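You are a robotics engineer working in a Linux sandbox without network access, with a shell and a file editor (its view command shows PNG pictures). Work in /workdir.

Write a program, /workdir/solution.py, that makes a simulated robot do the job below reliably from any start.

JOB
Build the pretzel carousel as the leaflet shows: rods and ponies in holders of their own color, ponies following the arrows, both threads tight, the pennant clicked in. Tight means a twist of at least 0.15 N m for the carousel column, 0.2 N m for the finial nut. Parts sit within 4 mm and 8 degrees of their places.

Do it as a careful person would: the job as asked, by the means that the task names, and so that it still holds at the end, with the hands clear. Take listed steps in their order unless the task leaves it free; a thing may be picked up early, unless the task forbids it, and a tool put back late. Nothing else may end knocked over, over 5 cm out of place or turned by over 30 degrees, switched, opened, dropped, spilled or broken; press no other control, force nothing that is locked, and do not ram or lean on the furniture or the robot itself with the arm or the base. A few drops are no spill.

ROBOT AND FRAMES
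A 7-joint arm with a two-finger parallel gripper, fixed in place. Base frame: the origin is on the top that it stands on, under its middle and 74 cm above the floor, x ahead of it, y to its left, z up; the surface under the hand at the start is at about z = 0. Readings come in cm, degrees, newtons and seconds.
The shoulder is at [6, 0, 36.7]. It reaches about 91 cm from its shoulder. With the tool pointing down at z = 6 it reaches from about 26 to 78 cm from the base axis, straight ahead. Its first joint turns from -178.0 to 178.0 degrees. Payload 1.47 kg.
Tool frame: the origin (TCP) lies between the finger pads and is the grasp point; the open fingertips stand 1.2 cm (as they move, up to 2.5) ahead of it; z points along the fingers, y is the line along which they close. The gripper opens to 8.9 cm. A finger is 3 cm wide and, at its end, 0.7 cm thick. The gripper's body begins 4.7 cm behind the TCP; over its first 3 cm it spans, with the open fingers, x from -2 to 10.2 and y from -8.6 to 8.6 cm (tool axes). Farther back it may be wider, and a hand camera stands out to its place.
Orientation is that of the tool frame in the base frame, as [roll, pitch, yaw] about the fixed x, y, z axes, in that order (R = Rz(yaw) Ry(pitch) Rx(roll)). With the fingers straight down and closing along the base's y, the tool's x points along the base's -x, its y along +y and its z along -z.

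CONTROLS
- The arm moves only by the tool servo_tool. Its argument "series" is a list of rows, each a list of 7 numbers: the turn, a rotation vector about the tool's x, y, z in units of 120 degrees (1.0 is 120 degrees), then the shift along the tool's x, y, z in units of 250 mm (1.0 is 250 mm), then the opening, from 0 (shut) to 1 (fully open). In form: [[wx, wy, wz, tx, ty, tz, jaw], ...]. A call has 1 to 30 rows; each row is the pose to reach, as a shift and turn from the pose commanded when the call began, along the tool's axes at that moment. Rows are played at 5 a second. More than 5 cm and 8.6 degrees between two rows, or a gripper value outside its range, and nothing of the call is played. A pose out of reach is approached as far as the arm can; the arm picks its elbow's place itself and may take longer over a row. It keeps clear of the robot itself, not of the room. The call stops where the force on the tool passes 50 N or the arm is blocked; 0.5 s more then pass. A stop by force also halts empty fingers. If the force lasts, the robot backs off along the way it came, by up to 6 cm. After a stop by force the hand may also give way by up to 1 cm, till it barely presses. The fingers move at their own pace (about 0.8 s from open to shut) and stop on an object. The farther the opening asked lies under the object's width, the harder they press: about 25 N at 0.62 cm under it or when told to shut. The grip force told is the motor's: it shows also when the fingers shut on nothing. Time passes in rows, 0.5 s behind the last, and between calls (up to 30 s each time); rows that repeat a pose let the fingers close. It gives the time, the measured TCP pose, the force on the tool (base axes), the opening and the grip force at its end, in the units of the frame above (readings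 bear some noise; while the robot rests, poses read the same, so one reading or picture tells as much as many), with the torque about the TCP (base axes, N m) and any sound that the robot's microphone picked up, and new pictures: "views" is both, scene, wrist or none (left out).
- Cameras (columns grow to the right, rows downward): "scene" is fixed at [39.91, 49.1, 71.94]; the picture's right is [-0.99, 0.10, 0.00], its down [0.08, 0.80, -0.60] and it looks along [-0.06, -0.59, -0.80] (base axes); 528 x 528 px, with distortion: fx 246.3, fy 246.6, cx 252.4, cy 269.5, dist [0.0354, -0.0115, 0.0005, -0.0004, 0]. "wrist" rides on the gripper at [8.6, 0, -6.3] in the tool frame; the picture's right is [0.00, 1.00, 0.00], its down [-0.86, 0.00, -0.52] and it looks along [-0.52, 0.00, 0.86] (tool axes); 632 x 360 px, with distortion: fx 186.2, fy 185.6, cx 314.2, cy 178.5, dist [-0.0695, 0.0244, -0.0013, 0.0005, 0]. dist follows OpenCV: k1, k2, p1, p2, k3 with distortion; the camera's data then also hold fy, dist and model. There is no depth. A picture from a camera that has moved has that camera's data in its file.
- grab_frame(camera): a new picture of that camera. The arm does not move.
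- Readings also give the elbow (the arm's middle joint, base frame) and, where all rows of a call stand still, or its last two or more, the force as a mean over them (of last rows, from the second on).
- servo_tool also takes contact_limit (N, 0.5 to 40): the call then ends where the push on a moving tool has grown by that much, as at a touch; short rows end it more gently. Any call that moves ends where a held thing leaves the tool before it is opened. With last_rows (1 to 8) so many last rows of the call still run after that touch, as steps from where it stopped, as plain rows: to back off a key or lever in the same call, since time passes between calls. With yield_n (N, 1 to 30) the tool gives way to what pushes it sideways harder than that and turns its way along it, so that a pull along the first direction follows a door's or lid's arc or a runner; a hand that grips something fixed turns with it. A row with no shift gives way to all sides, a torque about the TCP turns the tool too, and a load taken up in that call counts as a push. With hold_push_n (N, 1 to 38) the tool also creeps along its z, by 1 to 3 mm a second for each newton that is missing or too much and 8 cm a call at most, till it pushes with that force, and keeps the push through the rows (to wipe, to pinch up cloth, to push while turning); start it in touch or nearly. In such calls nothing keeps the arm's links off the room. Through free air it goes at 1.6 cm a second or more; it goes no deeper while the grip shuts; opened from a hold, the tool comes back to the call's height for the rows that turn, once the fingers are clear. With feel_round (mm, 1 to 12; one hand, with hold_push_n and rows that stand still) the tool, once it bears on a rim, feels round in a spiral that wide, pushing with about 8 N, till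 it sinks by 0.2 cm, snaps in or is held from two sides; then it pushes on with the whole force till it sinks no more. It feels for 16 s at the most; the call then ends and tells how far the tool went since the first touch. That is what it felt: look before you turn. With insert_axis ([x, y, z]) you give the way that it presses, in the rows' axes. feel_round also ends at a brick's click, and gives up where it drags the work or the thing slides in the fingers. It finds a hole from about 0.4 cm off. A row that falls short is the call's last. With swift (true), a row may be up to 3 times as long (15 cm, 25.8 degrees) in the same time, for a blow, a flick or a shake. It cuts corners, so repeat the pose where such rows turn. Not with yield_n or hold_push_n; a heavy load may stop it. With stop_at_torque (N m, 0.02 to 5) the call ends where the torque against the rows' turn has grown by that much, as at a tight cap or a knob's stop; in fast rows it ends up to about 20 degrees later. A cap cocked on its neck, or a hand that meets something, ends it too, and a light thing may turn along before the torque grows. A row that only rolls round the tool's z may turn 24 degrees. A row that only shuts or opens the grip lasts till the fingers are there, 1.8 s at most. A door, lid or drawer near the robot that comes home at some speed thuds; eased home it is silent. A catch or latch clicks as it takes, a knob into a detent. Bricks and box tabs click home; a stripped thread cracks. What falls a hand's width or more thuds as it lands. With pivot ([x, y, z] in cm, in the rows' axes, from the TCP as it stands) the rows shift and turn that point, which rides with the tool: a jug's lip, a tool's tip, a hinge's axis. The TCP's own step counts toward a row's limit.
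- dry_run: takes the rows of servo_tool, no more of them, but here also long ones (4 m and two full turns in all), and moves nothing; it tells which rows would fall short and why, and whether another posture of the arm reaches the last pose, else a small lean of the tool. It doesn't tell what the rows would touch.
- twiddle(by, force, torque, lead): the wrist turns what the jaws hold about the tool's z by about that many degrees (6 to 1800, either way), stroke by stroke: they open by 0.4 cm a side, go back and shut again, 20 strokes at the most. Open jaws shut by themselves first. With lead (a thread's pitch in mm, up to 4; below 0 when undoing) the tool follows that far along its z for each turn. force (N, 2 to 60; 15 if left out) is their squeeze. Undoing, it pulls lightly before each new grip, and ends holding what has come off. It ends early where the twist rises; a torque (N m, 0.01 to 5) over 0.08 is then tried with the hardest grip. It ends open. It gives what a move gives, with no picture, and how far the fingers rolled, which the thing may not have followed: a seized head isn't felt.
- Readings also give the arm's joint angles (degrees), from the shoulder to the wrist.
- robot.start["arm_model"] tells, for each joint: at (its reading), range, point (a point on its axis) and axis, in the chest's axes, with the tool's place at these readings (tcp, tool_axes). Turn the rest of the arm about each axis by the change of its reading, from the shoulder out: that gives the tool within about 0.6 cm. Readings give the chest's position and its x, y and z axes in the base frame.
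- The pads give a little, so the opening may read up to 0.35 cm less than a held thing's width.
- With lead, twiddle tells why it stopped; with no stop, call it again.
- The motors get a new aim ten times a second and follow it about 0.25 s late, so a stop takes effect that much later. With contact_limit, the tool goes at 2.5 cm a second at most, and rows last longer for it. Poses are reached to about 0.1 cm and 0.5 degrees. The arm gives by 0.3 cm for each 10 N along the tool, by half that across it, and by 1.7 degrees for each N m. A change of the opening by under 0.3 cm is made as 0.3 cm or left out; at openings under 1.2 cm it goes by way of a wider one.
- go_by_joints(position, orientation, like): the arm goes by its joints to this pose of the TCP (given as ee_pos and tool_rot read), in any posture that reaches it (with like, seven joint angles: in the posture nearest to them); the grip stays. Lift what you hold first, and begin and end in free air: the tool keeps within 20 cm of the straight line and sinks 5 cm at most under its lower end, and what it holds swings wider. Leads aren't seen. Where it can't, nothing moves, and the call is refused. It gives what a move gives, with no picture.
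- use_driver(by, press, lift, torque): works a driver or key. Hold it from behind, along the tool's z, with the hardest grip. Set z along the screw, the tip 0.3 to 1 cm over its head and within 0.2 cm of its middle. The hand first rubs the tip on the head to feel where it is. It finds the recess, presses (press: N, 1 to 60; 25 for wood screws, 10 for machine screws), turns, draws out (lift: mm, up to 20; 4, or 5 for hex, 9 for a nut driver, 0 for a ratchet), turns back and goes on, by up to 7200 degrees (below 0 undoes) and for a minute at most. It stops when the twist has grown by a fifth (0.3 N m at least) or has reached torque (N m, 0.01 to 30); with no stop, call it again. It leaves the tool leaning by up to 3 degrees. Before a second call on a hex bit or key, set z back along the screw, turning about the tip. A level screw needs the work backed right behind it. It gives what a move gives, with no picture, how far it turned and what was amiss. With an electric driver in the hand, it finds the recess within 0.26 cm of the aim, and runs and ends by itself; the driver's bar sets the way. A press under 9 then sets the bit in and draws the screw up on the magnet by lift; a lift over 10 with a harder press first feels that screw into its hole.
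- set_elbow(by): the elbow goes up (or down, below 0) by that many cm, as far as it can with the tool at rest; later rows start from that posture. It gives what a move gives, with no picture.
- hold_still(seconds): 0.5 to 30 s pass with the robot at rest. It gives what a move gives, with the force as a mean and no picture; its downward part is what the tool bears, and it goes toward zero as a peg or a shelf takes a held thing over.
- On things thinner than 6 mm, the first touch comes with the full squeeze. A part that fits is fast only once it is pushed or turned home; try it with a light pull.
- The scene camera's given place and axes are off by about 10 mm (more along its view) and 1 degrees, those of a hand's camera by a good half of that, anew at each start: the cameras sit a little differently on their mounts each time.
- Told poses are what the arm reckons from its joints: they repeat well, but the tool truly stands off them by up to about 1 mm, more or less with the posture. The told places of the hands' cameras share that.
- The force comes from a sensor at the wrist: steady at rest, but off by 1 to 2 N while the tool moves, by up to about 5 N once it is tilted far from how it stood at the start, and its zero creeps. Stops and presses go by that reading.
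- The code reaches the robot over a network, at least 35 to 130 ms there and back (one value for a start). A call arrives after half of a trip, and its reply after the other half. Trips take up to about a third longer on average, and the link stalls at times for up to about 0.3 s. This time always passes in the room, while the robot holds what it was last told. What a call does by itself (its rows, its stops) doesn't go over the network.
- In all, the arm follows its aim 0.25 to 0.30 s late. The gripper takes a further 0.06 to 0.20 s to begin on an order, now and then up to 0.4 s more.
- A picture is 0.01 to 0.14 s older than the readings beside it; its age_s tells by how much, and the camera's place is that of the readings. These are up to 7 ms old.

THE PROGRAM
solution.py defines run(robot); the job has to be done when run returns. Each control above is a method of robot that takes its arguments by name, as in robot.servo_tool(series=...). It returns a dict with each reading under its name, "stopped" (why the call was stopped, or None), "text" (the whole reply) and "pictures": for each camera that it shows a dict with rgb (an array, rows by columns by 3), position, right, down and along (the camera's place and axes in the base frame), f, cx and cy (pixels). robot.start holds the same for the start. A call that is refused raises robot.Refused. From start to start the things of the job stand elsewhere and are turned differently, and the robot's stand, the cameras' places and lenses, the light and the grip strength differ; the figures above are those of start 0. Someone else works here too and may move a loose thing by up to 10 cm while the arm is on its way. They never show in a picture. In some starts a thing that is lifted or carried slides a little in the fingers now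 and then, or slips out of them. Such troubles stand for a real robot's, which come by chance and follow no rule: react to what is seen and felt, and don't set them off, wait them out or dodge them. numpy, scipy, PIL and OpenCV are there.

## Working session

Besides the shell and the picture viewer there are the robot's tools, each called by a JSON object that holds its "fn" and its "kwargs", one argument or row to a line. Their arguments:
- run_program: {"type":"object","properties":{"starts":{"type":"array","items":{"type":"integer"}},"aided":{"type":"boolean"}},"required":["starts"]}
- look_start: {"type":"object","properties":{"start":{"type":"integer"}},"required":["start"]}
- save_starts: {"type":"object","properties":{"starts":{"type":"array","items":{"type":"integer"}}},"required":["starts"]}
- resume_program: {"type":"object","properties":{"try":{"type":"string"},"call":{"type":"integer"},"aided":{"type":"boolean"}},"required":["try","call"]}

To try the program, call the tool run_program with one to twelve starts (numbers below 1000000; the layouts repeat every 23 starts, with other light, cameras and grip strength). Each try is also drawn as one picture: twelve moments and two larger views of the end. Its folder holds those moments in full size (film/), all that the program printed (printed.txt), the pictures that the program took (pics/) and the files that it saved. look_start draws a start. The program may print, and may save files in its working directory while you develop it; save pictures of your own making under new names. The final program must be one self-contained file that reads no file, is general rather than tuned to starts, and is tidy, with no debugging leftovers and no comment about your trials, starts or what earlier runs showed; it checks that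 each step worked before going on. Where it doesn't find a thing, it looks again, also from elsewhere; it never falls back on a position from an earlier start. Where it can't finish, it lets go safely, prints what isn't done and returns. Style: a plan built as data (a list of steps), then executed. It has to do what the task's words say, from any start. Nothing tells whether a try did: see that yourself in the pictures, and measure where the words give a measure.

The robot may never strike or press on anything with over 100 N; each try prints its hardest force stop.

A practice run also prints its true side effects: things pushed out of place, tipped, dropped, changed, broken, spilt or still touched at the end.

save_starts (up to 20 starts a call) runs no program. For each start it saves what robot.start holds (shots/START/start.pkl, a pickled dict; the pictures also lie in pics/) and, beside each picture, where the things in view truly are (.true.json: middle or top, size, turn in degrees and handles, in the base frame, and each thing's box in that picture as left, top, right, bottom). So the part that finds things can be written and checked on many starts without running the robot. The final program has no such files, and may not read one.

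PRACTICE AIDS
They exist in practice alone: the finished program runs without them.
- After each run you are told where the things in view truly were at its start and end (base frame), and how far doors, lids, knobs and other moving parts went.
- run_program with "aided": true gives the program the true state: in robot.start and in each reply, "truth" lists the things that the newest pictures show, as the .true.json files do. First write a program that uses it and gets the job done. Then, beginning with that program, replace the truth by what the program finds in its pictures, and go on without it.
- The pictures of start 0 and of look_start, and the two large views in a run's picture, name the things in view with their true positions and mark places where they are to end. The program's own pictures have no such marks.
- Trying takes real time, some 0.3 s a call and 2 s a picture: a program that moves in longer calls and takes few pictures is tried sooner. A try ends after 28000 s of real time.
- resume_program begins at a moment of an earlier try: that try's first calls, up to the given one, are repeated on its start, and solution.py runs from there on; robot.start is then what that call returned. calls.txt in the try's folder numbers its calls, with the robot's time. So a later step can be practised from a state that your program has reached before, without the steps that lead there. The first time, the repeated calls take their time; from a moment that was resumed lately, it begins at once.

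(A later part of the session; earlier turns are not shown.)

{"fn": "run_program", "kwargs": {
  "starts": [1093,1094,1095,1096,1097,1098,1099,1100,1101,1102,1103,1104]
}}

```text
start 1093: the program ran to its end; ended at 1345 s after 635 calls; force stops 0; side effects: none; picture: runs/073_start1093/film.png
truly, at the start (base frame, cm): carousel base middle [33.4, 10.8, 2.1], turned -53.0 degrees; rod guide middle [19.8, 24.4, 1.0], turned 48.0 degrees; pink pretzel rod middle [38.3, -6.2, 7.4], turned 131.0 degrees; white pretzel rod middle [47.0, 1.2, 7.4], turned 131.0 degrees; pink pretzel rod middle [41.2, -3.7, 7.4], turned 131.0 degrees; white pretzel rod middle [49.9, 3.7, 7.4], turned 131.0 degrees; pink pretzel rod middle [44.1, -1.3, 7.4], turned 131.0 degrees; white pretzel rod middle [52.7, 6.2, 7.4], turned 131.0 degrees; blue pony middle [43.0, -17.3, 4.0], turned -78.0 degrees; yellow pony middle [48.8, -16.1, 4.0], turned -78.0 degrees; purple pony middle [54.7, -14.8, 4.0], turned -78.0 degrees; blue pony middle [44.7, -25.7, 4.0], turned -78.0 degrees; yellow pony middle [50.6, -24.5, 4.0], turned -78.0 degrees; purple pony middle [56.5, -23.3, 4.0], turned -78.0 degrees; striped canopy middle [8.3, 51.0, 2.9], turned 44.0 degrees; carousel column middle [22.7, 2.7, 1.1], turned 164.0 degrees
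truly, at the end (base frame, cm): carousel base middle [27.5, -28.6, 2.1], turned -54.0 degrees; rod guide middle [27.4, -28.6, 11.4], turned 3.0 degrees; pink pretzel rod middle [27.0, -24.6, 8.8], turned 97.0 degrees; white pretzel rod middle [23.8, -27.0, 8.8], turned -174.0 degrees; white pretzel rod middle [30.7, -26.3, 8.8], turned 37.0 degrees; blue pony middle [23.1, -22.7, 5.6], turned -144.0 degrees; yellow pony middle [20.1, -29.5, 5.6], turned -84.0 degrees; yellow pony middle [34.8, -27.8, 5.6], turned 96.0 degrees; purple pony middle [30.4, -21.8, 5.6], turned 156.0 degrees; striped canopy middle [27.4, -28.6, 15.9], turned 92.0 degrees; carousel column middle [27.5, -28.6, 11.2], turned -28.0 degrees; finial nut middle [27.5, -28.6, 20.2], turned -69.0 degrees; pennant middle [25.8, -28.8, 22.7], turned -173.0 degrees; pony board middle [49.8, -20.6, 1.1], turned -78.0 degrees; rod holder middle [43.9, -1.4, 1.5], turned -49.0 degrees; peg block middle [13.1, 15.2, 1.2], turned -45.0 degrees
done: make room round the base
done: screw on the column
done: seat the rod guide
done: seat the white rod
done: seat the white rod
done: seat the white rod
done: seat the pink rod
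done: seat the pink rod
done: seat the pink rod
done: seat the yellow pony
seat the blue pony: things don't stand as planned
done: seat the blue pony
done: seat the blue pony
done: seat the yellow pony
done: seat the purple pony
done: seat the purple pony
done: look over the base
done: seat the canopy
done: screw on the finial nut
done: click in the pennant
done: look over the base

start 1094: the program ran to its end; ended at 1332 s after 631 calls; force stops 0; side effects: none; picture: runs/073_start1094/film.png
truly, at the start (base frame, cm): carousel base middle [40.3, 28.1, 2.1], turned 101.0 degrees; rod guide middle [19.8, 29.6, 1.0], turned 22.0 degrees; pink pretzel rod middle [57.2, 11.8, 7.4], turned 179.0 degrees; white pretzel rod middle [57.5, 23.2, 7.4], turned 179.0 degrees; pink pretzel rod middle [57.3, 15.6, 7.4], turned 179.0 degrees; white pretzel rod middle [57.6, 27.0, 7.4], turned 179.0 degrees; pink pretzel rod middle [57.4, 19.4, 7.4], turned 179.0 degrees; white pretzel rod middle [57.7, 30.8, 7.4], turned 179.0 degrees; blue pony middle [68.9, 19.0, 4.0], turned -10.0 degrees; yellow pony middle [69.9, 24.9, 4.0], turned -10.0 degrees; purple pony middle [70.9, 30.8, 4.0], turned -10.0 degrees; blue pony middle [77.3, 17.5, 4.0], turned -10.0 degrees; yellow pony middle [78.3, 23.4, 4.0], turned -10.0 degrees; purple pony middle [79.3, 29.4, 4.0], turned -10.0 degrees; striped canopy middle [-2.1, 30.9, 2.9], turned -43.0 degrees; carousel column middle [44.3, 6.4, 1.1], turned -133.0 degrees
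truly, at the end (base frame, cm): carousel base middle [40.3, 28.1, 2.1], turned 101.0 degrees; blue pony middle [38.9, 35.4, 5.6], turned -169.0 degrees; yellow pony middle [33.3, 30.5, 5.6], turned -110.0 degrees; purple pony middle [45.9, 32.9, 5.6], turned 131.0 degrees; purple pony middle [34.6, 23.3, 5.6], turned -50.0 degrees; striped canopy middle [40.3, 28.2, 15.9], turned -8.0 degrees; finial nut middle [40.3, 28.1, 20.2], turned 144.0 degrees; pennant middle [41.5, 29.2, 22.7], turned 40.0 degrees; leaflet middle [37.6, 50.8, 13.3], turned -1.0 degrees; peg block middle [23.5, 15.0, 1.2], turned 0.0 degrees
done: make room round the base
done: screw on the column
done: seat the rod guide
done: seat the pink rod
done: seat the pink rod
done: seat the pink rod
done: seat the white rod
done: seat the white rod
done: seat the white rod
done: seat the blue pony
done: seat the yellow pony
done: seat the purple pony
done: seat the blue pony
done: seat the yellow pony
done: seat the purple pony
done: look over the base
seat the canopy: the canopy is not where it was
done: seat the canopy
done: screw on the finial nut
done: click in the pennant
done: look over the base

start 1095: the program ran to its end; ended at 2161 s after 1075 calls; force stops 0; side effects: none; picture: runs/073_start1095/film.png
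truly, at the start (base frame, cm): carousel base middle [33.9, 14.7, 2.1], turned -55.0 degrees; rod guide middle [59.8, 13.3, 1.0], turned 23.0 degrees; pink pretzel rod middle [23.1, 1.3, 7.4], turned 48.0 degrees; white pretzel rod middle [31.6, -6.3, 7.4], turned 48.0 degrees; pink pretzel rod middle [25.9, -1.2, 7.4], turned 48.0 degrees; white pretzel rod middle [34.4, -8.9, 7.4], turned 48.0 degrees; pink pretzel rod middle [28.7, -3.8, 7.4], turned 48.0 degrees; white pretzel rod middle [37.2, -11.4, 7.4], turned 48.0 degrees; blue pony middle [22.2, -16.5, 4.0], turned -141.0 degrees; yellow pony middle [25.9, -21.2, 4.0], turned -141.0 degrees; purple pony middle [29.7, -25.9, 4.0], turned -141.0 degrees; blue pony middle [15.5, -21.9, 4.0], turned -141.0 degrees; yellow pony middle [19.2, -26.6, 4.0], turned -141.0 degrees; purple pony middle [23.0, -31.2, 4.0], turned -141.0 degrees; striped canopy middle [82.4, 23.8, 2.9], turned -158.0 degrees; carousel column middle [51.9, 2.8, 1.1], turned 155.0 degrees
truly, at the end (base frame, cm): carousel base middle [35.1, 36.3, 2.1], turned -54.0 degrees; purple pony middle [32.0, 29.6, 5.6], turned -24.0 degrees; blue pony middle [30.6, 42.4, 5.6], turned -144.0 degrees; yellow pony middle [27.7, 35.5, 5.6], turned -84.0 degrees; striped canopy middle [35.1, 36.2, 15.9], turned -121.0 degrees; finial nut middle [35.1, 36.3, 20.2], turned 179.0 degrees; pennant middle [36.1, 37.6, 22.7], turned 54.0 degrees
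done: make room round the base
done: screw on the column
done: seat the rod guide
done: seat the white rod
done: seat the white rod
done: seat the white rod
done: seat the pink rod
done: seat the pink rod
done: seat the pink rod
done: seat the purple pony
done: seat the purple pony
done: seat the yellow pony
seat the yellow pony: the arm was stopped on its way: the held thing left the tool; the commanded pose is now the measured one
seat the yellow pony: the yellow pony doesn't go in
done: seat the yellow pony
done: seat the blue pony
done: seat the blue pony
done: look over the base
seat the canopy: the canopy is not where it was
done: seat the canopy
done: screw on the finial nut
click in the pennant: the pennant has missed its hole
done: make room round the base
click in the pennant: the pennant doesn't go in
click in the pennant: the arm was stopped on its way: the held thing left the tool; the commanded pose is now the measured one
done: make room round the base
click in the pennant: the arm was stopped on its way: the held thing left the tool; the commanded pose is now the measured one
click in the pennant: the pennant is not where it was
click in the pennant: the pennant is not where it was
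click in the pennant: no grip serves for the pennant
done: click in the pennant
done: look over the base

start 1096: the program ran to its end; ended at 1501 s after 727 calls; force stops 0; side effects: none; picture: runs/073_start1096/film.png
truly, at the start (base frame, cm): carousel base middle [31.8, 7.0, 2.1], turned 39.0 degrees; rod guide middle [44.8, -6.4, 1.0], turned 47.0 degrees; pink pretzel rod middle [23.1, -9.3, 7.4], turned 36.0 degrees; white pretzel rod middle [29.9, -18.5, 7.4], turned 36.0 degrees; pink pretzel rod middle [25.4, -12.3, 7.4], turned 36.0 degrees; white pretzel rod middle [32.1, -21.5, 7.4], turned 36.0 degrees; pink pretzel rod middle [27.6, -15.4, 7.4], turned 36.0 degrees; white pretzel rod middle [34.4, -24.6, 7.4], turned 36.0 degrees; blue pony middle [8.8, -19.4, 4.0], turned -125.0 degrees; yellow pony middle [13.7, -22.9, 4.0], turned -125.0 degrees; purple pony middle [18.6, -26.3, 4.0], turned -125.0 degrees; blue pony middle [3.9, -26.4, 4.0], turned -125.0 degrees; yellow pony middle [8.8, -29.9, 4.0], turned -125.0 degrees; purple pony middle [13.7, -33.3, 4.0], turned -125.0 degrees; striped canopy middle [72.0, 21.8, 2.9], turned 71.0 degrees; carousel column middle [55.9, 12.2, 1.1], turned 179.0 degrees
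truly, at the end (base frame, cm): carousel base middle [32.8, 24.7, 2.1], turned 39.0 degrees; pink pretzel rod middle [35.3, 21.6, 8.8], turned 25.0 degrees; white pretzel rod middle [31.4, 20.9, 8.8], turned -6.0 degrees; pink pretzel rod middle [28.9, 24.1, 8.8], turned -140.0 degrees; yellow pony middle [34.0, 17.4, 5.6], turned 9.0 degrees; purple pony middle [39.7, 22.0, 5.6], turned 69.0 degrees; blue pony middle [27.1, 20.0, 5.6], turned -51.0 degrees; purple pony middle [25.9, 27.3, 5.6], turned -111.0 degrees; striped canopy middle [32.8, 24.6, 15.9], turned 118.0 degrees; carousel column middle [32.8, 24.7, 11.2], turned 97.0 degrees; finial nut middle [32.8, 24.7, 20.2], turned 87.0 degrees; pennant middle [32.6, 26.3, 22.7], turned 98.0 degrees; peg block middle [45.1, 15.9, 1.2], turned -135.0 degrees
done: make room round the base
done: screw on the column
done: seat the rod guide
done: seat the white rod
done: seat the white rod
done: seat the white rod
done: seat the pink rod
done: seat the pink rod
done: seat the pink rod
done: seat the purple pony
done: seat the yellow pony
done: seat the purple pony
done: seat the blue pony
done: seat the yellow pony
done: seat the blue pony
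done: look over the base
done: seat the canopy
done: screw on the finial nut
done: click in the pennant
done: look over the base

start 1097: the program ran to its end; ended at 12 s after 9 calls; force stops 0; side effects: none; picture: runs/073_start1097/film.png
truly, at the start (base frame, cm): carousel base middle [26.6, 14.1, 2.1], turned -86.0 degrees; rod guide middle [32.8, 35.0, 1.0], turned -95.0 degrees; pink pretzel rod middle [23.3, -4.3, 7.4], turned 94.0 degrees; white pretzel rod middle [34.6, -3.5, 7.4], turned 94.0 degrees; pink pretzel rod middle [27.0, -4.1, 7.4], turned 94.0 degrees; white pretzel rod middle [38.4, -3.2, 7.4], turned 94.0 degrees; pink pretzel rod middle [30.8, -3.8, 7.4], turned 94.0 degrees; white pretzel rod middle [42.2, -2.9, 7.4], turned 94.0 degrees; blue pony middle [17.9, -18.0, 4.0], turned -73.0 degrees; yellow pony middle [23.7, -16.3, 4.0], turned -73.0 degrees; purple pony middle [29.4, -14.6, 4.0], turned -73.0 degrees; blue pony middle [20.4, -26.3, 4.0], turned -73.0 degrees; yellow pony middle [26.1, -24.6, 4.0], turned -73.0 degrees; purple pony middle [31.9, -22.9, 4.0], turned -73.0 degrees; striped canopy middle [38.3, 55.5, 2.9], turned 123.0 degrees; carousel column middle [7.1, 43.8, 1.1], turned 89.0 degrees
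truly, at the end (base frame, cm): carousel base middle [26.6, 14.1, 2.1], turned -86.0 degrees; rod guide middle [32.8, 35.0, 1.0], turned -95.0 degrees; pink pretzel rod middle [23.3, -4.3, 7.4], turned 94.0 degrees; white pretzel rod middle [34.6, -3.5, 7.4], turned 94.0 degrees; pink pretzel rod middle [27.0, -4.1, 7.4], turned 94.0 degrees; white pretzel rod middle [38.4, -3.2, 7.4], turned 94.0 degrees; pink pretzel rod middle [30.8, -3.8, 7.4], turned 94.0 degrees; white pretzel rod middle [42.2, -2.9, 7.4], turned 94.0 degrees; blue pony middle [17.9, -18.0, 4.0], turned -73.0 degrees; yellow pony middle [23.7, -16.3, 4.0], turned -73.0 degrees; purple pony middle [29.4, -14.6, 4.0], turned -73.0 degrees; blue pony middle [20.4, -26.3, 4.0], turned -73.0 degrees; yellow pony middle [26.1, -24.6, 4.0], turned -73.0 degrees; purple pony middle [31.9, -22.9, 4.0], turned -73.0 degrees; striped canopy middle [38.3, 55.5, 2.9], turned 123.0 degrees; carousel column middle [7.1, 43.8, 1.1], turned 89.0 degrees
warning: the wrist leant on something, up to 89 N
given up: Trouble('the arm was stopped on its way: the arm was blocked; the commanded pose is now the measured one')
not done: the whole job

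start 1098: the program ran to its end; ended at 1582 s after 770 calls; force stops 0; side effects: none; picture: runs/073_start1098/film.png
truly, at the start (base frame, cm): carousel base middle [27.3, 21.7, 2.1], turned 123.0 degrees; rod guide middle [56.0, 11.1, 1.0], turned -145.0 degrees; pink pretzel rod middle [26.7, -3.4, 7.4], turned 42.0 degrees; white pretzel rod middle [34.2, -11.9, 7.4], turned 42.0 degrees; pink pretzel rod middle [29.2, -6.2, 7.4], turned 42.0 degrees; white pretzel rod middle [36.8, -14.8, 7.4], turned 42.0 degrees; pink pretzel rod middle [31.7, -9.1, 7.4], turned 42.0 degrees; white pretzel rod middle [39.3, -17.6, 7.4], turned 42.0 degrees; blue pony middle [19.7, -14.3, 4.0], turned -141.0 degrees; yellow pony middle [23.5, -19.0, 4.0], turned -141.0 degrees; purple pony middle [27.3, -23.6, 4.0], turned -141.0 degrees; blue pony middle [13.1, -19.8, 4.0], turned -141.0 degrees; yellow pony middle [16.9, -24.4, 4.0], turned -141.0 degrees; purple pony middle [20.7, -29.1, 4.0], turned -141.0 degrees; striped canopy middle [68.8, 36.5, 2.9], turned -36.0 degrees; carousel column middle [78.2, 20.6, 1.1], turned -130.0 degrees
truly, at the end (base frame, cm): carousel base middle [38.6, 12.7, 2.1], turned 117.0 degrees; white pretzel rod middle [38.7, 16.6, 8.8], turned 87.0 degrees; yellow pony middle [45.9, 12.3, 5.6], turned 88.0 degrees; purple pony middle [34.6, 6.5, 5.6], turned -33.0 degrees; blue pony middle [35.2, 19.3, 5.6], turned -153.0 degrees; yellow pony middle [31.2, 13.0, 5.6], turned -93.0 degrees; purple pony middle [42.6, 18.9, 5.6], turned 147.0 degrees; striped canopy middle [38.6, 12.6, 15.9], turned -43.0 degrees; finial nut middle [38.6, 12.7, 20.2], turned -106.0 degrees; pennant middle [39.0, 14.2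, 22.7], turned 73.0 degrees; rod holder middle [31.6, -8.9, 1.5], turned -139.0 degrees; peg block middle [50.6, 22.3, 1.2], turned -135.0 degrees
make room round the base: the base is not where it was
done: make room round the base
done: screw on the column
done: seat the rod guide
done: seat the white rod
done: seat the white rod
done: seat the white rod
done: seat the pink rod
done: seat the pink rod
done: seat the pink rod
done: seat the purple pony
done: seat the purple pony
done: seat the yellow pony
done: seat the yellow pony
done: seat the blue pony
done: seat the blue pony
done: look over the base
done: seat the canopy
done: screw on the finial nut
done: click in the pennant
done: look over the base

start 1099: the program ran to its end; ended at 1568 s after 801 calls; force stops 0; side effects: none; picture: runs/073_start1099/film.png
truly, at the start (base frame, cm): carousel base middle [37.8, -2.5, 2.1], turned -135.0 degrees; rod guide middle [53.1, 8.2, 1.0], turned -153.0 degrees; pink pretzel rod middle [22.0, -6.1, 7.4], turned 49.0 degrees; white pretzel rod middle [30.6, -13.5, 7.4], turned 49.0 degrees; pink pretzel rod middle [24.9, -8.6, 7.4], turned 49.0 degrees; white pretzel rod middle [33.5, -16.0, 7.4], turned 49.0 degrees; pink pretzel rod middle [27.8, -11.0, 7.4], turned 49.0 degrees; white pretzel rod middle [36.4, -18.5, 7.4], turned 49.0 degrees; blue pony middle [17.9, -18.9, 4.0], turned -156.0 degrees; yellow pony middle [20.3, -24.4, 4.0], turned -156.0 degrees; purple pony middle [22.7, -29.9, 4.0], turned -156.0 degrees; blue pony middle [10.0, -22.3, 4.0], turned -156.0 degrees; yellow pony middle [12.4, -27.8, 4.0], turned -156.0 degrees; purple pony middle [14.8, -33.3, 4.0], turned -156.0 degrees; striped canopy middle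 [72.3, 21.2, 2.9], turned -14.0 degrees; carousel column middle [22.2, 5.1, 1.1], turned -152.0 degrees
truly, at the end (base frame, cm): carousel base middle [37.9, -2.5, 2.1], turned -135.0 degrees; white pretzel rod middle [38.9, 1.4, 8.8], turned 75.0 degrees; blue pony middle [43.1, 2.8, 5.6], turned 135.0 degrees; yellow pony middle [35.9, 4.7, 5.6], turned -166.0 degrees; purple pony middle [30.7, -0.5, 5.6], turned -105.0 degrees; striped canopy middle [37.8, -2.5, 15.9], turned -27.0 degrees; finial nut middle [37.9, -2.5, 20.2], turned 86.0 degrees; pennant middle [38.7, -1.0, 22.7], turned 59.0 degrees; rod holder middle [27.6, -10.9, 1.5], turned -131.0 degrees; peg block middle [43.5, 15.2, 1.2], turned -135.0 degrees; leaflet middle [54.6, -22.1, 13.3], turned -133.0 degrees; pony board middle [16.2, -26.1, 1.1], turned -156.0 degrees
done: make room round the base
done: screw on the column
done: seat the rod guide
done: seat the white rod
done: seat the white rod
done: seat the white rod
done: seat the pink rod
done: seat the pink rod
done: seat the pink rod
done: seat the purple pony
done: seat the purple pony
done: seat the yellow pony
done: seat the yellow pony
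done: seat the blue pony
seat the blue pony: the blue pony doesn't go in
done: seat the blue pony
done: look over the base
done: seat the canopy
done: screw on the finial nut
done: click in the pennant
done: look over the base

start 1100: the program ran to its end; ended at 1412 s after 670 calls; force stops 0; side effects: none; picture: runs/073_start1100/film.png
truly, at the start (base frame, cm): carousel base middle [32.3, 36.0, 2.1], turned -86.0 degrees; rod guide middle [34.8, 56.5, 1.0], turned -165.0 degrees; pink pretzel rod middle [20.9, 21.8, 7.4], turned 87.0 degrees; white pretzel rod middle [32.3, 21.2, 7.4], turned 87.0 degrees; pink pretzel rod middle [24.7, 21.6, 7.4], turned 87.0 degrees; white pretzel rod middle [36.1, 21.0, 7.4], turned 87.0 degrees; pink pretzel rod middle [28.5, 21.4, 7.4], turned 87.0 degrees; white pretzel rod middle [39.9, 20.8, 7.4], turned 87.0 degrees; blue pony middle [28.3, 1.9, 4.0], turned -54.0 degrees; yellow pony middle [33.1, 5.4, 4.0], turned -54.0 degrees; purple pony middle [37.9, 9.0, 4.0], turned -54.0 degrees; blue pony middle [33.3, -5.1, 4.0], turned -54.0 degrees; yellow pony middle [38.2, -1.5, 4.0], turned -54.0 degrees; purple pony middle [43.0, 2.0, 4.0], turned -54.0 degrees; striped canopy middle [33.2, 77.6, 2.9], turned 54.0 degrees; carousel column middle [14.8, 33.2, 1.1], turned 4.0 degrees
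truly, at the end (base frame, cm): carousel base middle [32.3, 36.0, 2.1], turned -86.0 degrees; blue pony middle [32.8, 28.6, 5.6], turned 3.0 degrees; yellow pony middle [25.6, 39.2, 5.6], turned -116.0 degrees; purple pony middle [26.1, 31.9, 5.6], turned -56.0 degrees; striped canopy middle [32.4, 36.0, 15.9], turned 61.0 degrees; finial nut middle [32.3, 36.0, 20.2], turned 163.0 degrees; pennant middle [32.6, 37.6, 22.7], turned 80.0 degrees; rod holder middle [28.3, 21.4, 1.5], turned -93.0 degrees; peg block middle [20.0, 51.5, 1.2], turned -90.0 degrees; leaflet middle [55.5, 38.5, 13.3], turned -93.0 degrees
done: make room round the base
done: screw on the column
done: seat the rod guide
done: seat the white rod
done: seat the white rod
done: seat the white rod
done: seat the pink rod
done: seat the pink rod
done: seat the pink rod
done: seat the purple pony
done: seat the purple pony
done: seat the yellow pony
done: seat the blue pony
done: seat the yellow pony
done: seat the blue pony
done: look over the base
done: seat the canopy
done: screw on the finial nut
done: click in the pennant
done: look over the base

start 1101: the program ran to its end; ended at 1395 s after 647 calls; force stops 0; side effects: none; picture: runs/073_start1101/film.png
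truly, at the start (base frame, cm): carousel base middle [33.9, -3.4, 2.1], turned -51.0 degrees; rod guide middle [28.2, 22.6, 1.0], turned 37.0 degrees; pink pretzel rod middle [44.8, -15.6, 7.4], turned 129.0 degrees; white pretzel rod middle [53.6, -8.4, 7.4], turned 129.0 degrees; pink pretzel rod middle [47.7, -13.2, 7.4], turned 129.0 degrees; white pretzel rod middle [56.5, -6.0, 7.4], turned 129.0 degrees; pink pretzel rod middle [50.7, -10.8, 7.4], turned 129.0 degrees; white pretzel rod middle [59.5, -3.6, 7.4], turned 129.0 degrees; blue pony middle [54.7, -28.8, 4.0], turned -24.0 degrees; yellow pony middle [57.1, -23.3, 4.0], turned -24.0 degrees; purple pony middle [59.5, -17.8, 4.0], turned -24.0 degrees; blue pony middle [62.5, -32.3, 4.0], turned -24.0 degrees; yellow pony middle [65.0, -26.8, 4.0], turned -24.0 degrees; purple pony middle [67.4, -21.3, 4.0], turned -24.0 degrees; striped canopy middle [6.9, 33.8, 2.9], turned 96.0 degrees; carousel column middle [46.8, 7.8, 1.1], turned -58.0 degrees
truly, at the end (base frame, cm): carousel base middle [33.4, -3.3, 2.1], turned -55.0 degrees; pink pretzel rod middle [33.0, 0.6, 8.8], turned 171.0 degrees; yellow pony middle [26.0, -4.0, 5.6], turned -85.0 degrees; blue pony middle [29.1, 2.7, 5.6], turned -146.0 degrees; yellow pony middle [40.8, -2.7, 5.6], turned 95.0 degrees; purple pony middle [36.5, 3.4, 5.6], turned 155.0 degrees; striped canopy middle [33.4, -3.4, 15.9], turned -89.0 degrees; finial nut middle [33.4, -3.3, 20.2], turned -97.0 degrees; pennant middle [32.1, -4.3, 22.7], turned -143.0 degrees; peg block middle [20.2, 8.1, 1.2], turned -45.0 degrees; leaflet middle [57.9, 19.7, 13.3], turned -49.0 degrees; rod holder middle [50.4, -11.0, 1.5], turned -51.0 degrees
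done: make room round the base
done: screw on the column
done: seat the rod guide
done: seat the pink rod
done: seat the pink rod
done: seat the pink rod
done: seat the white rod
done: seat the white rod
done: seat the white rod
seat the yellow pony: no grip serves for the yellow pony
done: seat the purple pony
done: seat the blue pony
done: seat the yellow pony
done: seat the purple pony
seat the blue pony: things don't stand as planned
done: seat the blue pony
done: seat the yellow pony
done: look over the base
done: seat the canopy
done: screw on the finial nut
done: click in the pennant
done: look over the base

start 1102: the program ran to its end; ended at 1358 s after 653 calls; force stops 0; side effects: none; picture: runs/073_start1102/film.png
truly, at the start (base frame, cm): carousel base middle [47.1, 1.3, 2.1], turned -136.0 degrees; rod guide middle [63.4, 14.5, 1.0], turned -121.0 degrees; pink pretzel rod middle [25.7, 0.3, 7.4], turned 40.0 degrees; white pretzel rod middle [33.1, -8.4, 7.4], turned 40.0 degrees; pink pretzel rod middle [28.2, -2.6, 7.4], turned 40.0 degrees; white pretzel rod middle [35.5, -11.3, 7.4], turned 40.0 degrees; pink pretzel rod middle [30.6, -5.5, 7.4], turned 40.0 degrees; white pretzel rod middle [38.0, -14.2, 7.4], turned 40.0 degrees; blue pony middle [16.3, -15.8, 4.0], turned -113.0 degrees; yellow pony middle [21.8, -18.2, 4.0], turned -113.0 degrees; purple pony middle [27.3, -20.6, 4.0], turned -113.0 degrees; blue pony middle [12.9, -23.7, 4.0], turned -113.0 degrees; yellow pony middle [18.4, -26.1, 4.0], turned -113.0 degrees; purple pony middle [23.9, -28.5, 4.0], turned -113.0 degrees; striped canopy middle [73.7, 31.1, 2.9], turned 48.0 degrees; carousel column middle [41.9, 27.0, 1.1], turned 32.0 degrees
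truly, at the end (base frame, cm): carousel base middle [47.0, 1.2, 2.1], turned -136.0 degrees; white pretzel rod middle [48.2, 4.9, 8.8], turned 104.0 degrees; pink pretzel rod middle [44.3, 4.1, 8.8], turned 163.0 degrees; blue pony middle [52.4, 6.3, 5.6], turned 133.0 degrees; blue pony middle [41.7, -3.9, 5.6], turned -47.0 degrees; yellow pony middle [45.4, 8.3, 5.6], turned -167.0 degrees; purple pony middle [40.0, 3.3, 5.6], turned -107.0 degrees; striped canopy middle [47.0, 1.1, 15.9], turned 88.0 degrees; carousel column middle [47.0, 1.2, 11.2], turned -91.0 degrees; finial nut middle [47.0, 1.2, 20.2], turned 147.0 degrees; pennant middle [46.6, 2.8, 22.7], turned 104.0 degrees; rod holder middle [30.6, -5.5, 1.5], turned -140.0 degrees; peg block middle [50.6, 22.3, 1.2], turned -135.0 degrees; leaflet middle [64.3, -14.8, 13.3], turned -135.0 degrees
done: make room round the base
done: screw on the column
done: seat the rod guide
done: seat the white rod
done: seat the white rod
done: seat the white rod
done: seat the pink rod
done: seat the pink rod
done: seat the pink rod
done: seat the purple pony
done: seat the purple pony
done: seat the yellow pony
done: seat the blue pony
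done: seat the yellow pony
done: seat the blue pony
done: look over the base
done: seat the canopy
done: screw on the finial nut
done: click in the pennant
done: look over the base

start 1103: the program ran to its end; ended at 1853 s after 940 calls; force stops 0; side effects: none; picture: runs/073_start1103/film.png
truly, at the start (base frame, cm): carousel base middle [39.5, 8.1, 2.1], turned 51.0 degrees; rod guide middle [64.7, 13.2, 1.0], turned -137.0 degrees; pink pretzel rod middle [25.6, -1.4, 7.4], turned 43.0 degrees; white pretzel rod middle [33.4, -9.8, 7.4], turned 43.0 degrees; pink pretzel rod middle [28.2, -4.2, 7.4], turned 43.0 degrees; white pretzel rod middle [35.9, -12.6, 7.4], turned 43.0 degrees; pink pretzel rod middle [30.8, -7.0, 7.4], turned 43.0 degrees; white pretzel rod middle [38.5, -15.4, 7.4], turned 43.0 degrees; blue pony middle [16.9, -14.5, 4.0], turned -126.0 degrees; yellow pony middle [21.7, -18.0, 4.0], turned -126.0 degrees; purple pony middle [26.6, -21.5, 4.0], turned -126.0 degrees; blue pony middle [11.9, -21.5, 4.0], turned -126.0 degrees; yellow pony middle [16.7, -25.0, 4.0], turned -126.0 degrees; purple pony middle [21.6, -28.5, 4.0], turned -126.0 degrees; striped canopy middle [79.3, 26.1, 2.9], turned -147.0 degrees; carousel column middle [47.1, 28.2, 1.1], turned -6.0 degrees
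truly, at the end (base frame, cm): carousel base middle [39.4, 8.1, 2.1], turned 51.0 degrees; blue pony middle [44.2, 13.9, 5.6], turned 140.0 degrees; yellow pony middle [36.9, 15.1, 5.6], turned -160.0 degrees; purple pony middle [32.2, 9.3, 5.6], turned -100.0 degrees; striped canopy middle [39.5, 8.2, 15.9], turned -143.0 degrees; finial nut middle [39.4, 8.1, 20.2], turned 95.0 degrees; pennant middle [40.5, 9.4, 22.7], turned 50.0 degrees; rod holder middle [30.6, -6.8, 1.5], turned -137.0 degrees; peg block middle [55.3, 22.3, 1.2], turned -128.0 degrees; leaflet middle [54.5, -19.8, 13.3], turned -134.0 degrees; pony board middle [19.2, -21.9, 1.1], turned -125.0 degrees
done: make room round the base
done: screw on the column
seat the rod guide: the rod guide is not where it was
done: seat the rod guide
done: seat the white rod
done: seat the white rod
done: seat the white rod
done: seat the pink rod
done: seat the pink rod
done: seat the pink rod
done: seat the purple pony
done: seat the purple pony
done: seat the yellow pony
done: seat the yellow pony
done: seat the blue pony
seat the blue pony: the blue pony doesn't go in
seat the blue pony: the blue pony doesn't go in
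done: seat the blue pony
done: look over the base
done: seat the canopy
done: screw on the finial nut
done: click in the pennant
done: look over the base

start 1104: the program ran to its end; ended at 1419 s after 712 calls; force stops 0; side effects: none; picture: runs/073_start1104/film.png
truly, at the start (base frame, cm): carousel base middle [22.5, -6.1, 2.1], turned 90.0 degrees; rod guide middle [32.3, 11.3, 1.0], turned -90.0 degrees; pink pretzel rod middle [18.5, -21.2, 7.4], turned 89.0 degrees; white pretzel rod middle [29.9, -21.4, 7.4], turned 89.0 degrees; pink pretzel rod middle [22.3, -21.3, 7.4], turned 89.0 degrees; white pretzel rod middle [33.7, -21.5, 7.4], turned 89.0 degrees; pink pretzel rod middle [26.1, -21.3, 7.4], turned 89.0 degrees; white pretzel rod middle [37.5, -21.5, 7.4], turned 89.0 degrees; blue pony middle [18.1, -31.3, 4.0], turned -118.0 degrees; yellow pony middle [23.4, -34.1, 4.0], turned -118.0 degrees; purple pony middle [28.7, -36.9, 4.0], turned -118.0 degrees; blue pony middle [14.0, -38.9, 4.0], turned -118.0 degrees; yellow pony middle [19.3, -41.7, 4.0], turned -118.0 degrees; purple pony middle [24.6, -44.5, 4.0], turned -118.0 degrees; striped canopy middle [48.8, 32.1, 2.9], turned 166.0 degrees; carousel column middle [13.6, 35.5, 1.1], turned -161.0 degrees
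truly, at the end (base frame, cm): carousel base middle [-1.0, -32.9, 2.1], turned 109.0 degrees; rod guide middle [-0.9, -32.9, 11.4], turned 165.0 degrees; pink pretzel rod middle [2.9, -31.7, 8.8], turned 94.0 degrees; white pretzel rod middle [-0.1, -29.0, 8.8], turned 109.0 degrees; pink pretzel rod middle [-1.8, -36.9, 8.8], turned 93.0 degrees; white pretzel rod middle [2.0, -35.6, 8.8], turned 19.0 degrees; blue pony middle [1.3, -40.0, 5.6], turned 18.0 degrees; yellow pony middle [6.3, -34.4, 5.6], turned 77.0 degrees; blue pony middle [-3.3, -25.9, 5.6], turned -162.0 degrees; purple pony middle [3.9, -27.4, 5.6], turned 138.0 degrees; striped canopy middle [-1.0, -33.0, 15.9], turned -117.0 degrees; carousel column middle [-1.0, -32.9, 11.2], turned 53.0 degrees; rod holder middle [25.9, -21.3, 1.5], turned -91.0 degrees; pony board middle [21.3, -38.0, 1.1], turned -118.0 degrees; peg block middle [20.0, 11.5, 1.2], turned -90.0 degrees; leaflet middle [52.4, -12.0, 13.3], turned -90.0 degrees
done: make room round the base
done: screw on the column
done: seat the rod guide
done: seat the white rod
done: seat the white rod
done: seat the white rod
done: seat the pink rod
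done: seat the pink rod
done: seat the pink rod
done: seat the yellow pony
done: seat the purple pony
done: seat the purple pony
done: seat the blue pony
done: seat the yellow pony
done: seat the blue pony
done: look over the base
done: seat the canopy
done: screw on the finial nut
done: click in the pennant
done: look over the base
```

```bash
cd /workdir; cat runs/073_start1097/calls.txt; ls runs/073_start1097/pics; cat src/e_table.py src/k_mover.py; sed -n '/^class Motion/,$p' src/i_motion.py; head -20 src/i_motion.py
```

```text
1 1.6 s servo_tool
2 3.0 s go_by_joints
3 3.1 s grab_frame
4 5.0 s go_by_joints
5 5.1 s grab_frame
6 7.4 s go_by_joints
7 9.6 s go_by_joints
8 9.7 s grab_frame
9 11.9 s go_by_joints
000_scene.json
000_scene.png
000_wrist.json
000_wrist.png
003_wrist.json
003_wrist.png
006_wrist.json
006_wrist.png
009_wrist.json
009_wrist.png
# ---------------------------------------------------------------- the table and the room

TALLEST = 28.0


def grid(xs, ys, z=0.0):
    return np.stack(np.meshgrid(xs, ys, [z], indexing="ij"), axis=-1)[:, :, 0]


class Table:
    """The teal top as a rectangle, x along its length. Its ends count as walls, its far side as a full bench."""

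    def __init__(self, views):
        cells = grid(np.arange(-130.0, 131), np.arange(-130.0, 131))
        teal, seen = np.zeros((2,) + cells.shape[:2], np.uint8)
        for view in views:
            uv = view.project(cells)
            shown = view.inside(uv) & (np.linalg.norm(cells - view.eye, axis=-1) < 3 * view.eye[2])
            teal |= shown & is_teal(sample(tones(cv2.GaussianBlur(view.smooth, (0, 0), 1.0)), uv))
            seen |= shown
        count, labels, stats, _ = cv2.connectedComponentsWithStats(cv2.morphologyEx(teal, cv2.MORPH_OPEN, None))
        if count < 2 or stats[1:, 4].max() < 1500:
            raise Trouble("the table top is not in view")
        main = 1 + np.argmax(stats[1:, 4])
        away = cv2.distanceTransform((labels != main).astype(np.uint8), cv2.DIST_L2, 3)
        top = np.isin(labels, [k for k in range(1, count) if stats[k, 4] > 60 and away[labels == k].min() < 25])
        rim = top & (cv2.erode(top.astype(np.uint8), None) == 0)
        true_edge = cv2.erode(seen, None, iterations=2)[rim] > 0

        def support(yaw):
            q = (cells[rim] @ rot("z", yaw))[:, :2]
            return np.exp(-(np.minimum(q - q.min(axis=0), q.max(axis=0) - q).min(axis=1)[true_edge] / 2) ** 2).sum()

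        yaw = max(np.arange(0, 90, 0.5), key=support)
        extent = np.ptp(cells[rim] @ rot("z", yaw), axis=0)
        yaw += 90 * (extent[1] > extent[0])
        q = cells[rim] @ rot("z", yaw)
        self.T = frame(rot("z", yaw) @ (q.min(axis=0) + q.max(axis=0)) / 2, rot("z", yaw))
        self.half = np.ptp(q, axis=0)[:2] / 2
        x, y = self.half
        self.top = box(-x, x, -y, y, -10, 0, self.T)
        self.unexplored = box(-x, x, -y, y, 0, TALLEST, self.T)
        far = -np.sign(inv(self.T)[1, 3])
        self.room = STAND + box(-x, x, far * y, far * (y + 80), -10, TALLEST, self.T)
        for s in (-1, 1):
            self.room += box(s * (x - 2), s * (x + 80), -200, 200, -10, 200, self.T)

    def inset(self, P):
        """How far points lie inside the table's edges."""
        return (self.half - np.abs(apply(inv(self.T), P)[..., :2])).min(axis=-1)


# ---------------------------------------------------------------- travel

CRUISE = 15.0
ESCAPES = 150
STEADY = 4.5


def lowest(T, balls):
    return (apply(T, balls[:, :3])[:, 2] - balls[:, 3]).min()


class Mover:
    """Takes the hand and its load through free air, over all loose things where it can."""

    def __init__(self, arm, motion, scene):
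        self.arm, self.motion, self.scene = arm, motion, scene

    def riders(self):
        loads = [moved_balls(load.local, load.shape.balls) for load in self.arm.guests]
        return np.concatenate([hand_balls(round(self.arm.width, 1))] + loads)

    def fits(self, posture):
        return self.motion.spare(posture, padded(self.riders(), TRAVEL_MARGIN), self.scene.obstacles()) > 0.3

    def stops(self, goal, posture, escapes):
        """The postures to pass before the given one, or None where there is no way."""
        here, riders, blocks = self.arm.joints, self.riders(), self.scene.obstacles()
        floor = box(-200, 200, -200, 200, -1, min(CRUISE, lowest(self.arm.T, riders), lowest(goal, riders)) - TRAVEL_MARGIN)
        attempts = [(blocks + floor, 0), (blocks, 0)] + [(blocks, escapes)] * bool(escapes)
        route = next(filter(None, (self.motion.route(here, posture, riders, blocks, *terms) for terms in attempts)), None)
        return route and [q for a, b in zip([here] + route, route) for q in self.motion.legs(a, b)][:-1]

    def go(self, goal, posture, escapes=ESCAPES):
        """Tells whether there was a way. Where the arm takes another posture than planned, the rest is planned anew."""
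        for _ in range(6):
            stops = self.stops(goal, posture, escapes)
            if stops is None:
                break
            if all(self.swing(q) for q in stops):
                self.swing(posture, goal)
                return True
        return False

    def go_to_any(self, places, escapes=0):
        """Goes to the first of the places (tool pose, posture) that is free and has a way; tells whether one had."""
        free = (place for place in places if self.fits(place[1]))
        return any(self.go(*place, escapes) for place in itertools.islice(free, 4))

    def approach(self, halt, goal, contact_limit):
        """Slides the tool to a halt on its way to the goal, provided the arm stays clear all the way. Near a singularity
        the elbow may swing unforeseen; there the tool goes bit by bit, and the arm's course is worked out anew each time."""
        poses, blocks = beeline(self.arm.asked, halt, 0.4), self.scene.obstacles()
        while poses:
            Q = np.array([q for q, _ in self.motion.course(self.arm.joints, poses + beeline(halt, goal, 0.4))])
            if self.motion.arm_gaps(Q, blocks).min() < 0.5:
                raise Trouble("the arm would swing out too far")
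            count = len(poses) if self.motion.kin.dexterity(Q) > STEADY else min(5, len(poses))
            self.arm.slide(poses[count - 1], contact_limit=contact_limit)
            poses = [] if self.arm.reading["stopped"] else poses[count:]

    def retreat(self):
        """Raises the hand well clear, as far as the arm readily can."""
        poses = [shifted(self.arm.T, z * UP) for z in range(2, 15, 2)]
        self.go_to_any(list(zip(poses, self.motion.along(self.arm.joints, poses)))[::-1])

    def swing(self, posture, goal=None, halvings=3):
        """Goes to a posture by the joints, in two halves where the robot refuses; tells whether it took that posture."""
        try:
            self.arm.swing(self.motion.kin.forward(posture)[0] if goal is None else goal, posture)
        except Trouble:
            if not halvings:
                raise
            self.swing((self.arm.joints + posture) / 2, None, halvings - 1)
            self.swing(posture, goal, halvings - 1)
        if self.arm.reading["stopped"]:
            raise Trouble(f"the arm was stopped on its way: {self.arm.reading['stopped']}")
        return np.abs(self.arm.joints - posture).max() < 25


class Motion:
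    """Finds postures and routes that keep the arm, and the balls that ride on its tool, off given blocks.
    All margins are scaled by 'caution'."""

    def __init__(self, start):
        self.kin, self.caution = Kinematics(start), 1.0
        self.kin.limits[5, 1] = min(self.kin.limits[5, 1], WRIST_BEND)

    def fold(self, Q):
        """How far the forearm and the wrist are from meeting the shoulder."""
        P, upper, outer = arm_centres(self.kin.links(Q)), ARM_LINKS <= 1, ARM_LINKS >= 4
        apart = ARM_BALLS[upper, 3:] + ARM_BALLS[outer, 3] + 1.2
        return (np.linalg.norm(P[:, upper, None] - P[:, None, outer], axis=3) - apart).min(axis=(1, 2))

    def within_limits(self, Q):
        return (self.kin.slack(Q) > LEAST_SLACK * self.caution).all(axis=-1) & (self.fold(Q) > FOLD_MARGIN * self.caution)

    def strain(self, Q):
        """Cost of postures: near a limit or a singularity the arm is apt to swing its elbow."""
        tight = np.maximum(0, 1 - np.c_[self.kin.slack(Q) / LEAST_SLACK, self.fold(Q) / FOLD_MARGIN] / 3).sum(axis=-1)
        return (2.5 * tight + np.abs(Q[..., 2]) / 45 + 1.2 * (np.abs(Q[..., 4]) > 100)
                + 1.5 * np.maximum(0, 1 - np.abs(Q[..., 5]) / 20) + 2 * np.maximum(0, 1 - Q[..., 3] / 40))

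    def postures(self, goals):
        """For each goal, its postures as (strain, joints), the easiest first."""
        found = [[] for _ in goals]
        for roll, flip in BRANCHES if len(goals) else ():
            Q, ok = self.kin.solve(goals, roll, flip)
            strain = self.strain(Q)
            for k in np.flatnonzero(ok & self.within_limits(Q)):
                found[k].append((strain[k], Q[k]))
        return [sorted(options, key=first) for options in found]

    def arm_gaps(self, Q, blocks):
        """For each posture, the least distance between the blocks and the arm beyond its shoulder."""
        return np.array([blocks.gap(np.c_[P, ARM_BALLS[:, 3]][ARM_LINKS > 0]) for P in arm_centres(self.kin.links(Q))])

    def spare(self, q, riders, blocks):
        """Room to spare in one posture; below 0 something is too near."""
        links = self.kin.links(q[None])[0]
        arm = np.c_[arm_centres(links), ARM_BALLS[:, 3]]
        riders = moved_balls(links[6] @ self.kin.tool, riders)
        trunk, outer = arm[ARM_LINKS <= 2], np.r_[arm[ARM_LINKS == 5], riders[::3]]
        own = (np.linalg.norm(trunk[:, None, :3] - outer[:, :3], axis=2) - trunk[:, 3:] - outer[:, 3]).min()
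        own = min(own - 1.0, self.fold(q[None])[0] - 0.5)
        return min(blocks.gap(padded(arm[ARM_LINKS > 0], ARM_MARGIN * max(self.caution, 0.8))), blocks.gap(riders), own)

    def swing(self, a, b):
        """Postures on the way from a to b, close enough to miss nothing between them."""
        n = math.ceil(np.abs(b - a) @ (0.8, 0.8, 0.5, 0.6, 0.35, 0.35, 0.15) / 1.5) + 1
        return np.linspace(a, b, n + 1)

    def toll(self, a, b, floors, riders, obstacles, blocks):
        """Extra cost of the swing from a to b: infinite where the room to spare sinks under the floors of its two ends.
        The middle of a long swing strays the most, so there it should also give the obstacles a wide berth."""
        Q = self.swing(a, b)
        floor = np.linspace(*floors, len(Q))
        if any(self.spare(Q[k], riders, blocks) < floor[k] for k in np.random.default_rng(0).permutation(len(Q))):
            return np.inf
        wished = floor + min(WIDE_BERTH, 0.04 * len(Q)) * np.sin(np.linspace(0, math.pi, len(Q)))
        gaps = [obstacles.gap(moved_balls(T, riders)) for T in self.kin.forward(Q)]
        return 100 * max(0, *(wished - np.minimum(gaps, self.arm_gaps(Q, obstacles) - ARM_MARGIN)))

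    def route(self, a, b, riders, obstacles, blocks, escapes):
        """Postures to pass on the way from a to b, b included; None where there is no way.
        The blocks are the obstacles and whatever else is to be kept out of."""
        riders = padded(riders, TRAVEL_MARGIN - 0.4)
        nodes = np.array([a, b] + self.vias(a, b, riders, blocks, escapes))
        floors = np.r_[[min(0, self.spare(q, riders, blocks) - 0.2) for q in (a, b)], np.zeros(len(nodes) - 2)]
        cost = np.linalg.norm((nodes[:, None] - nodes) * (1, 1, 0.6, 0.8, 0.6, 0.6, 0.4), axis=2) + 25
        rated = np.zeros(cost.shape, bool)
        for left in range(150 + 3 * escapes, -1, -1):
            _, before = dijkstra(cost if left else np.where(rated, cost, np.inf), indices=1, return_predecessors=True)
            if before[0] < 0:
                break
            path = [0]
            while path[-1] != 1:
                path.append(before[path[-1]])
            fresh = [(i, j) for i, j in zip(path, path[1:]) if not rated[i, j]]
            if not fresh:
                return list(nodes[path[1:]])
            for i, j in fresh:
                rated[i, j] = rated[j, i] = True
                cost[[i, j], [j, i]] += self.toll(nodes[i], nodes[j], floors[[i, j]], riders, obstacles, blocks)
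                if np.isinf(cost[i, j]):
                    break
        return None

    def vias(self, a, b, riders, blocks, escapes):
        """Free postures that a route may use: both ends raised or drawn in, some scattered between them,
        and so many escapes scattered round each end."""
        seeds, goals, rng = [], [], np.random.default_rng(1)
        for q in (a, b, (a + b) / 2):
            T = self.kin.forward(q)[0]
            out = (T[:3, 3] - self.kin.shoulder) * (1, 1, 0)
            for rise, pull in itertools.product((6, 13, 22, 32), (0, 0.6)):
                seeds.append(q)
                goals.append(shifted(T, rise * UP + pull * (42 / norm(out) - 1) * out))
        Q, ok = self.kin.refine(seeds, np.array(goals))
        Q = Q[ok]
        if len(Q):
            mixes = np.where(rng.random((60, 7)) < 0.5, Q[rng.integers(len(Q), size=60)], Q[rng.integers(len(Q), size=60)])
            Q = np.r_[Q, mixes + rng.normal(0, 12, (60, 7))]
        Q = np.r_[Q, np.repeat([a, b], escapes, axis=0) + rng.normal(0, 18, (2 * escapes, 7))]
        roomy = (self.kin.slack(Q) > 3).all(axis=1) & (self.arm_gaps(Q, blocks) > ARM_MARGIN + (0 if escapes else 2))
        return [q for q in Q[roomy] if self.spare(q, riders, blocks) > 0.3]

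    def legs(self, a, b):
        """The swing from a to b, cut into legs over which the tool stays near a straight line.
        They are kept short, since on a long one the robot may take a way and a posture of its own."""
        P = self.kin.forward(np.linspace(a, b, 9))[:, :3, 3]
        astray = np.linalg.norm(P - np.linspace(P[0], P[-1], 9), axis=1).max()
        straight = astray < 14 and P[:, 2].min() > min(P[0, 2], P[-1, 2]) - 3
        ends = np.linspace(a, b, 2 + max(int(np.abs(b - a)[:6].max() / LONGEST_LEG), not straight))
        return [b] if len(ends) == 2 else [q for pair in zip(ends, ends[1:]) for q in self.legs(*pair)]

    def course(self, q, poses):
        """The postures that the arm takes as its tool follows poses from q, and whether each reaches its pose."""
        for pose in poses:
            (q,), (reached,) = self.kin.refine([q], pose[None], range(7))
            yield q, reached

    def along(self, q, poses):
        """The arm's course as far as it goes within the limits and without a jump."""
        for posture, reached in self.course(q, poses):
            if not (reached and self.within_limits(posture[None])[0]) or np.abs(posture - q).max() > JUMP:
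                return
            q = posture
            yield q


# ---------------------------------------------------------------- postures and routes

BRANCHES = [(0, 0), (30, 0), (-30, 0), (60, 0), (-60, 0), (85, 0), (-85, 0), (30, 1), (-30, 1), (60, 1), (-60, 1)]
LEAST_SLACK = np.array([8, 8, 8, 3.5, 25, 12, 12])
WRIST_BEND = 145.0
JUMP = 12.0
LONGEST_LEG = 45.0
FOLD_MARGIN = 1.8
ARM_MARGIN = 2.5
TRAVEL_MARGIN = 2.2
WIDE_BERTH = 3.0


def padded(balls, margin):
    return balls + (0, 0, 0, margin)


def hand_balls(width, load=np.zeros((0, 4))):
    return np.r_[finger_balls(width), palm_balls(width), load]
```

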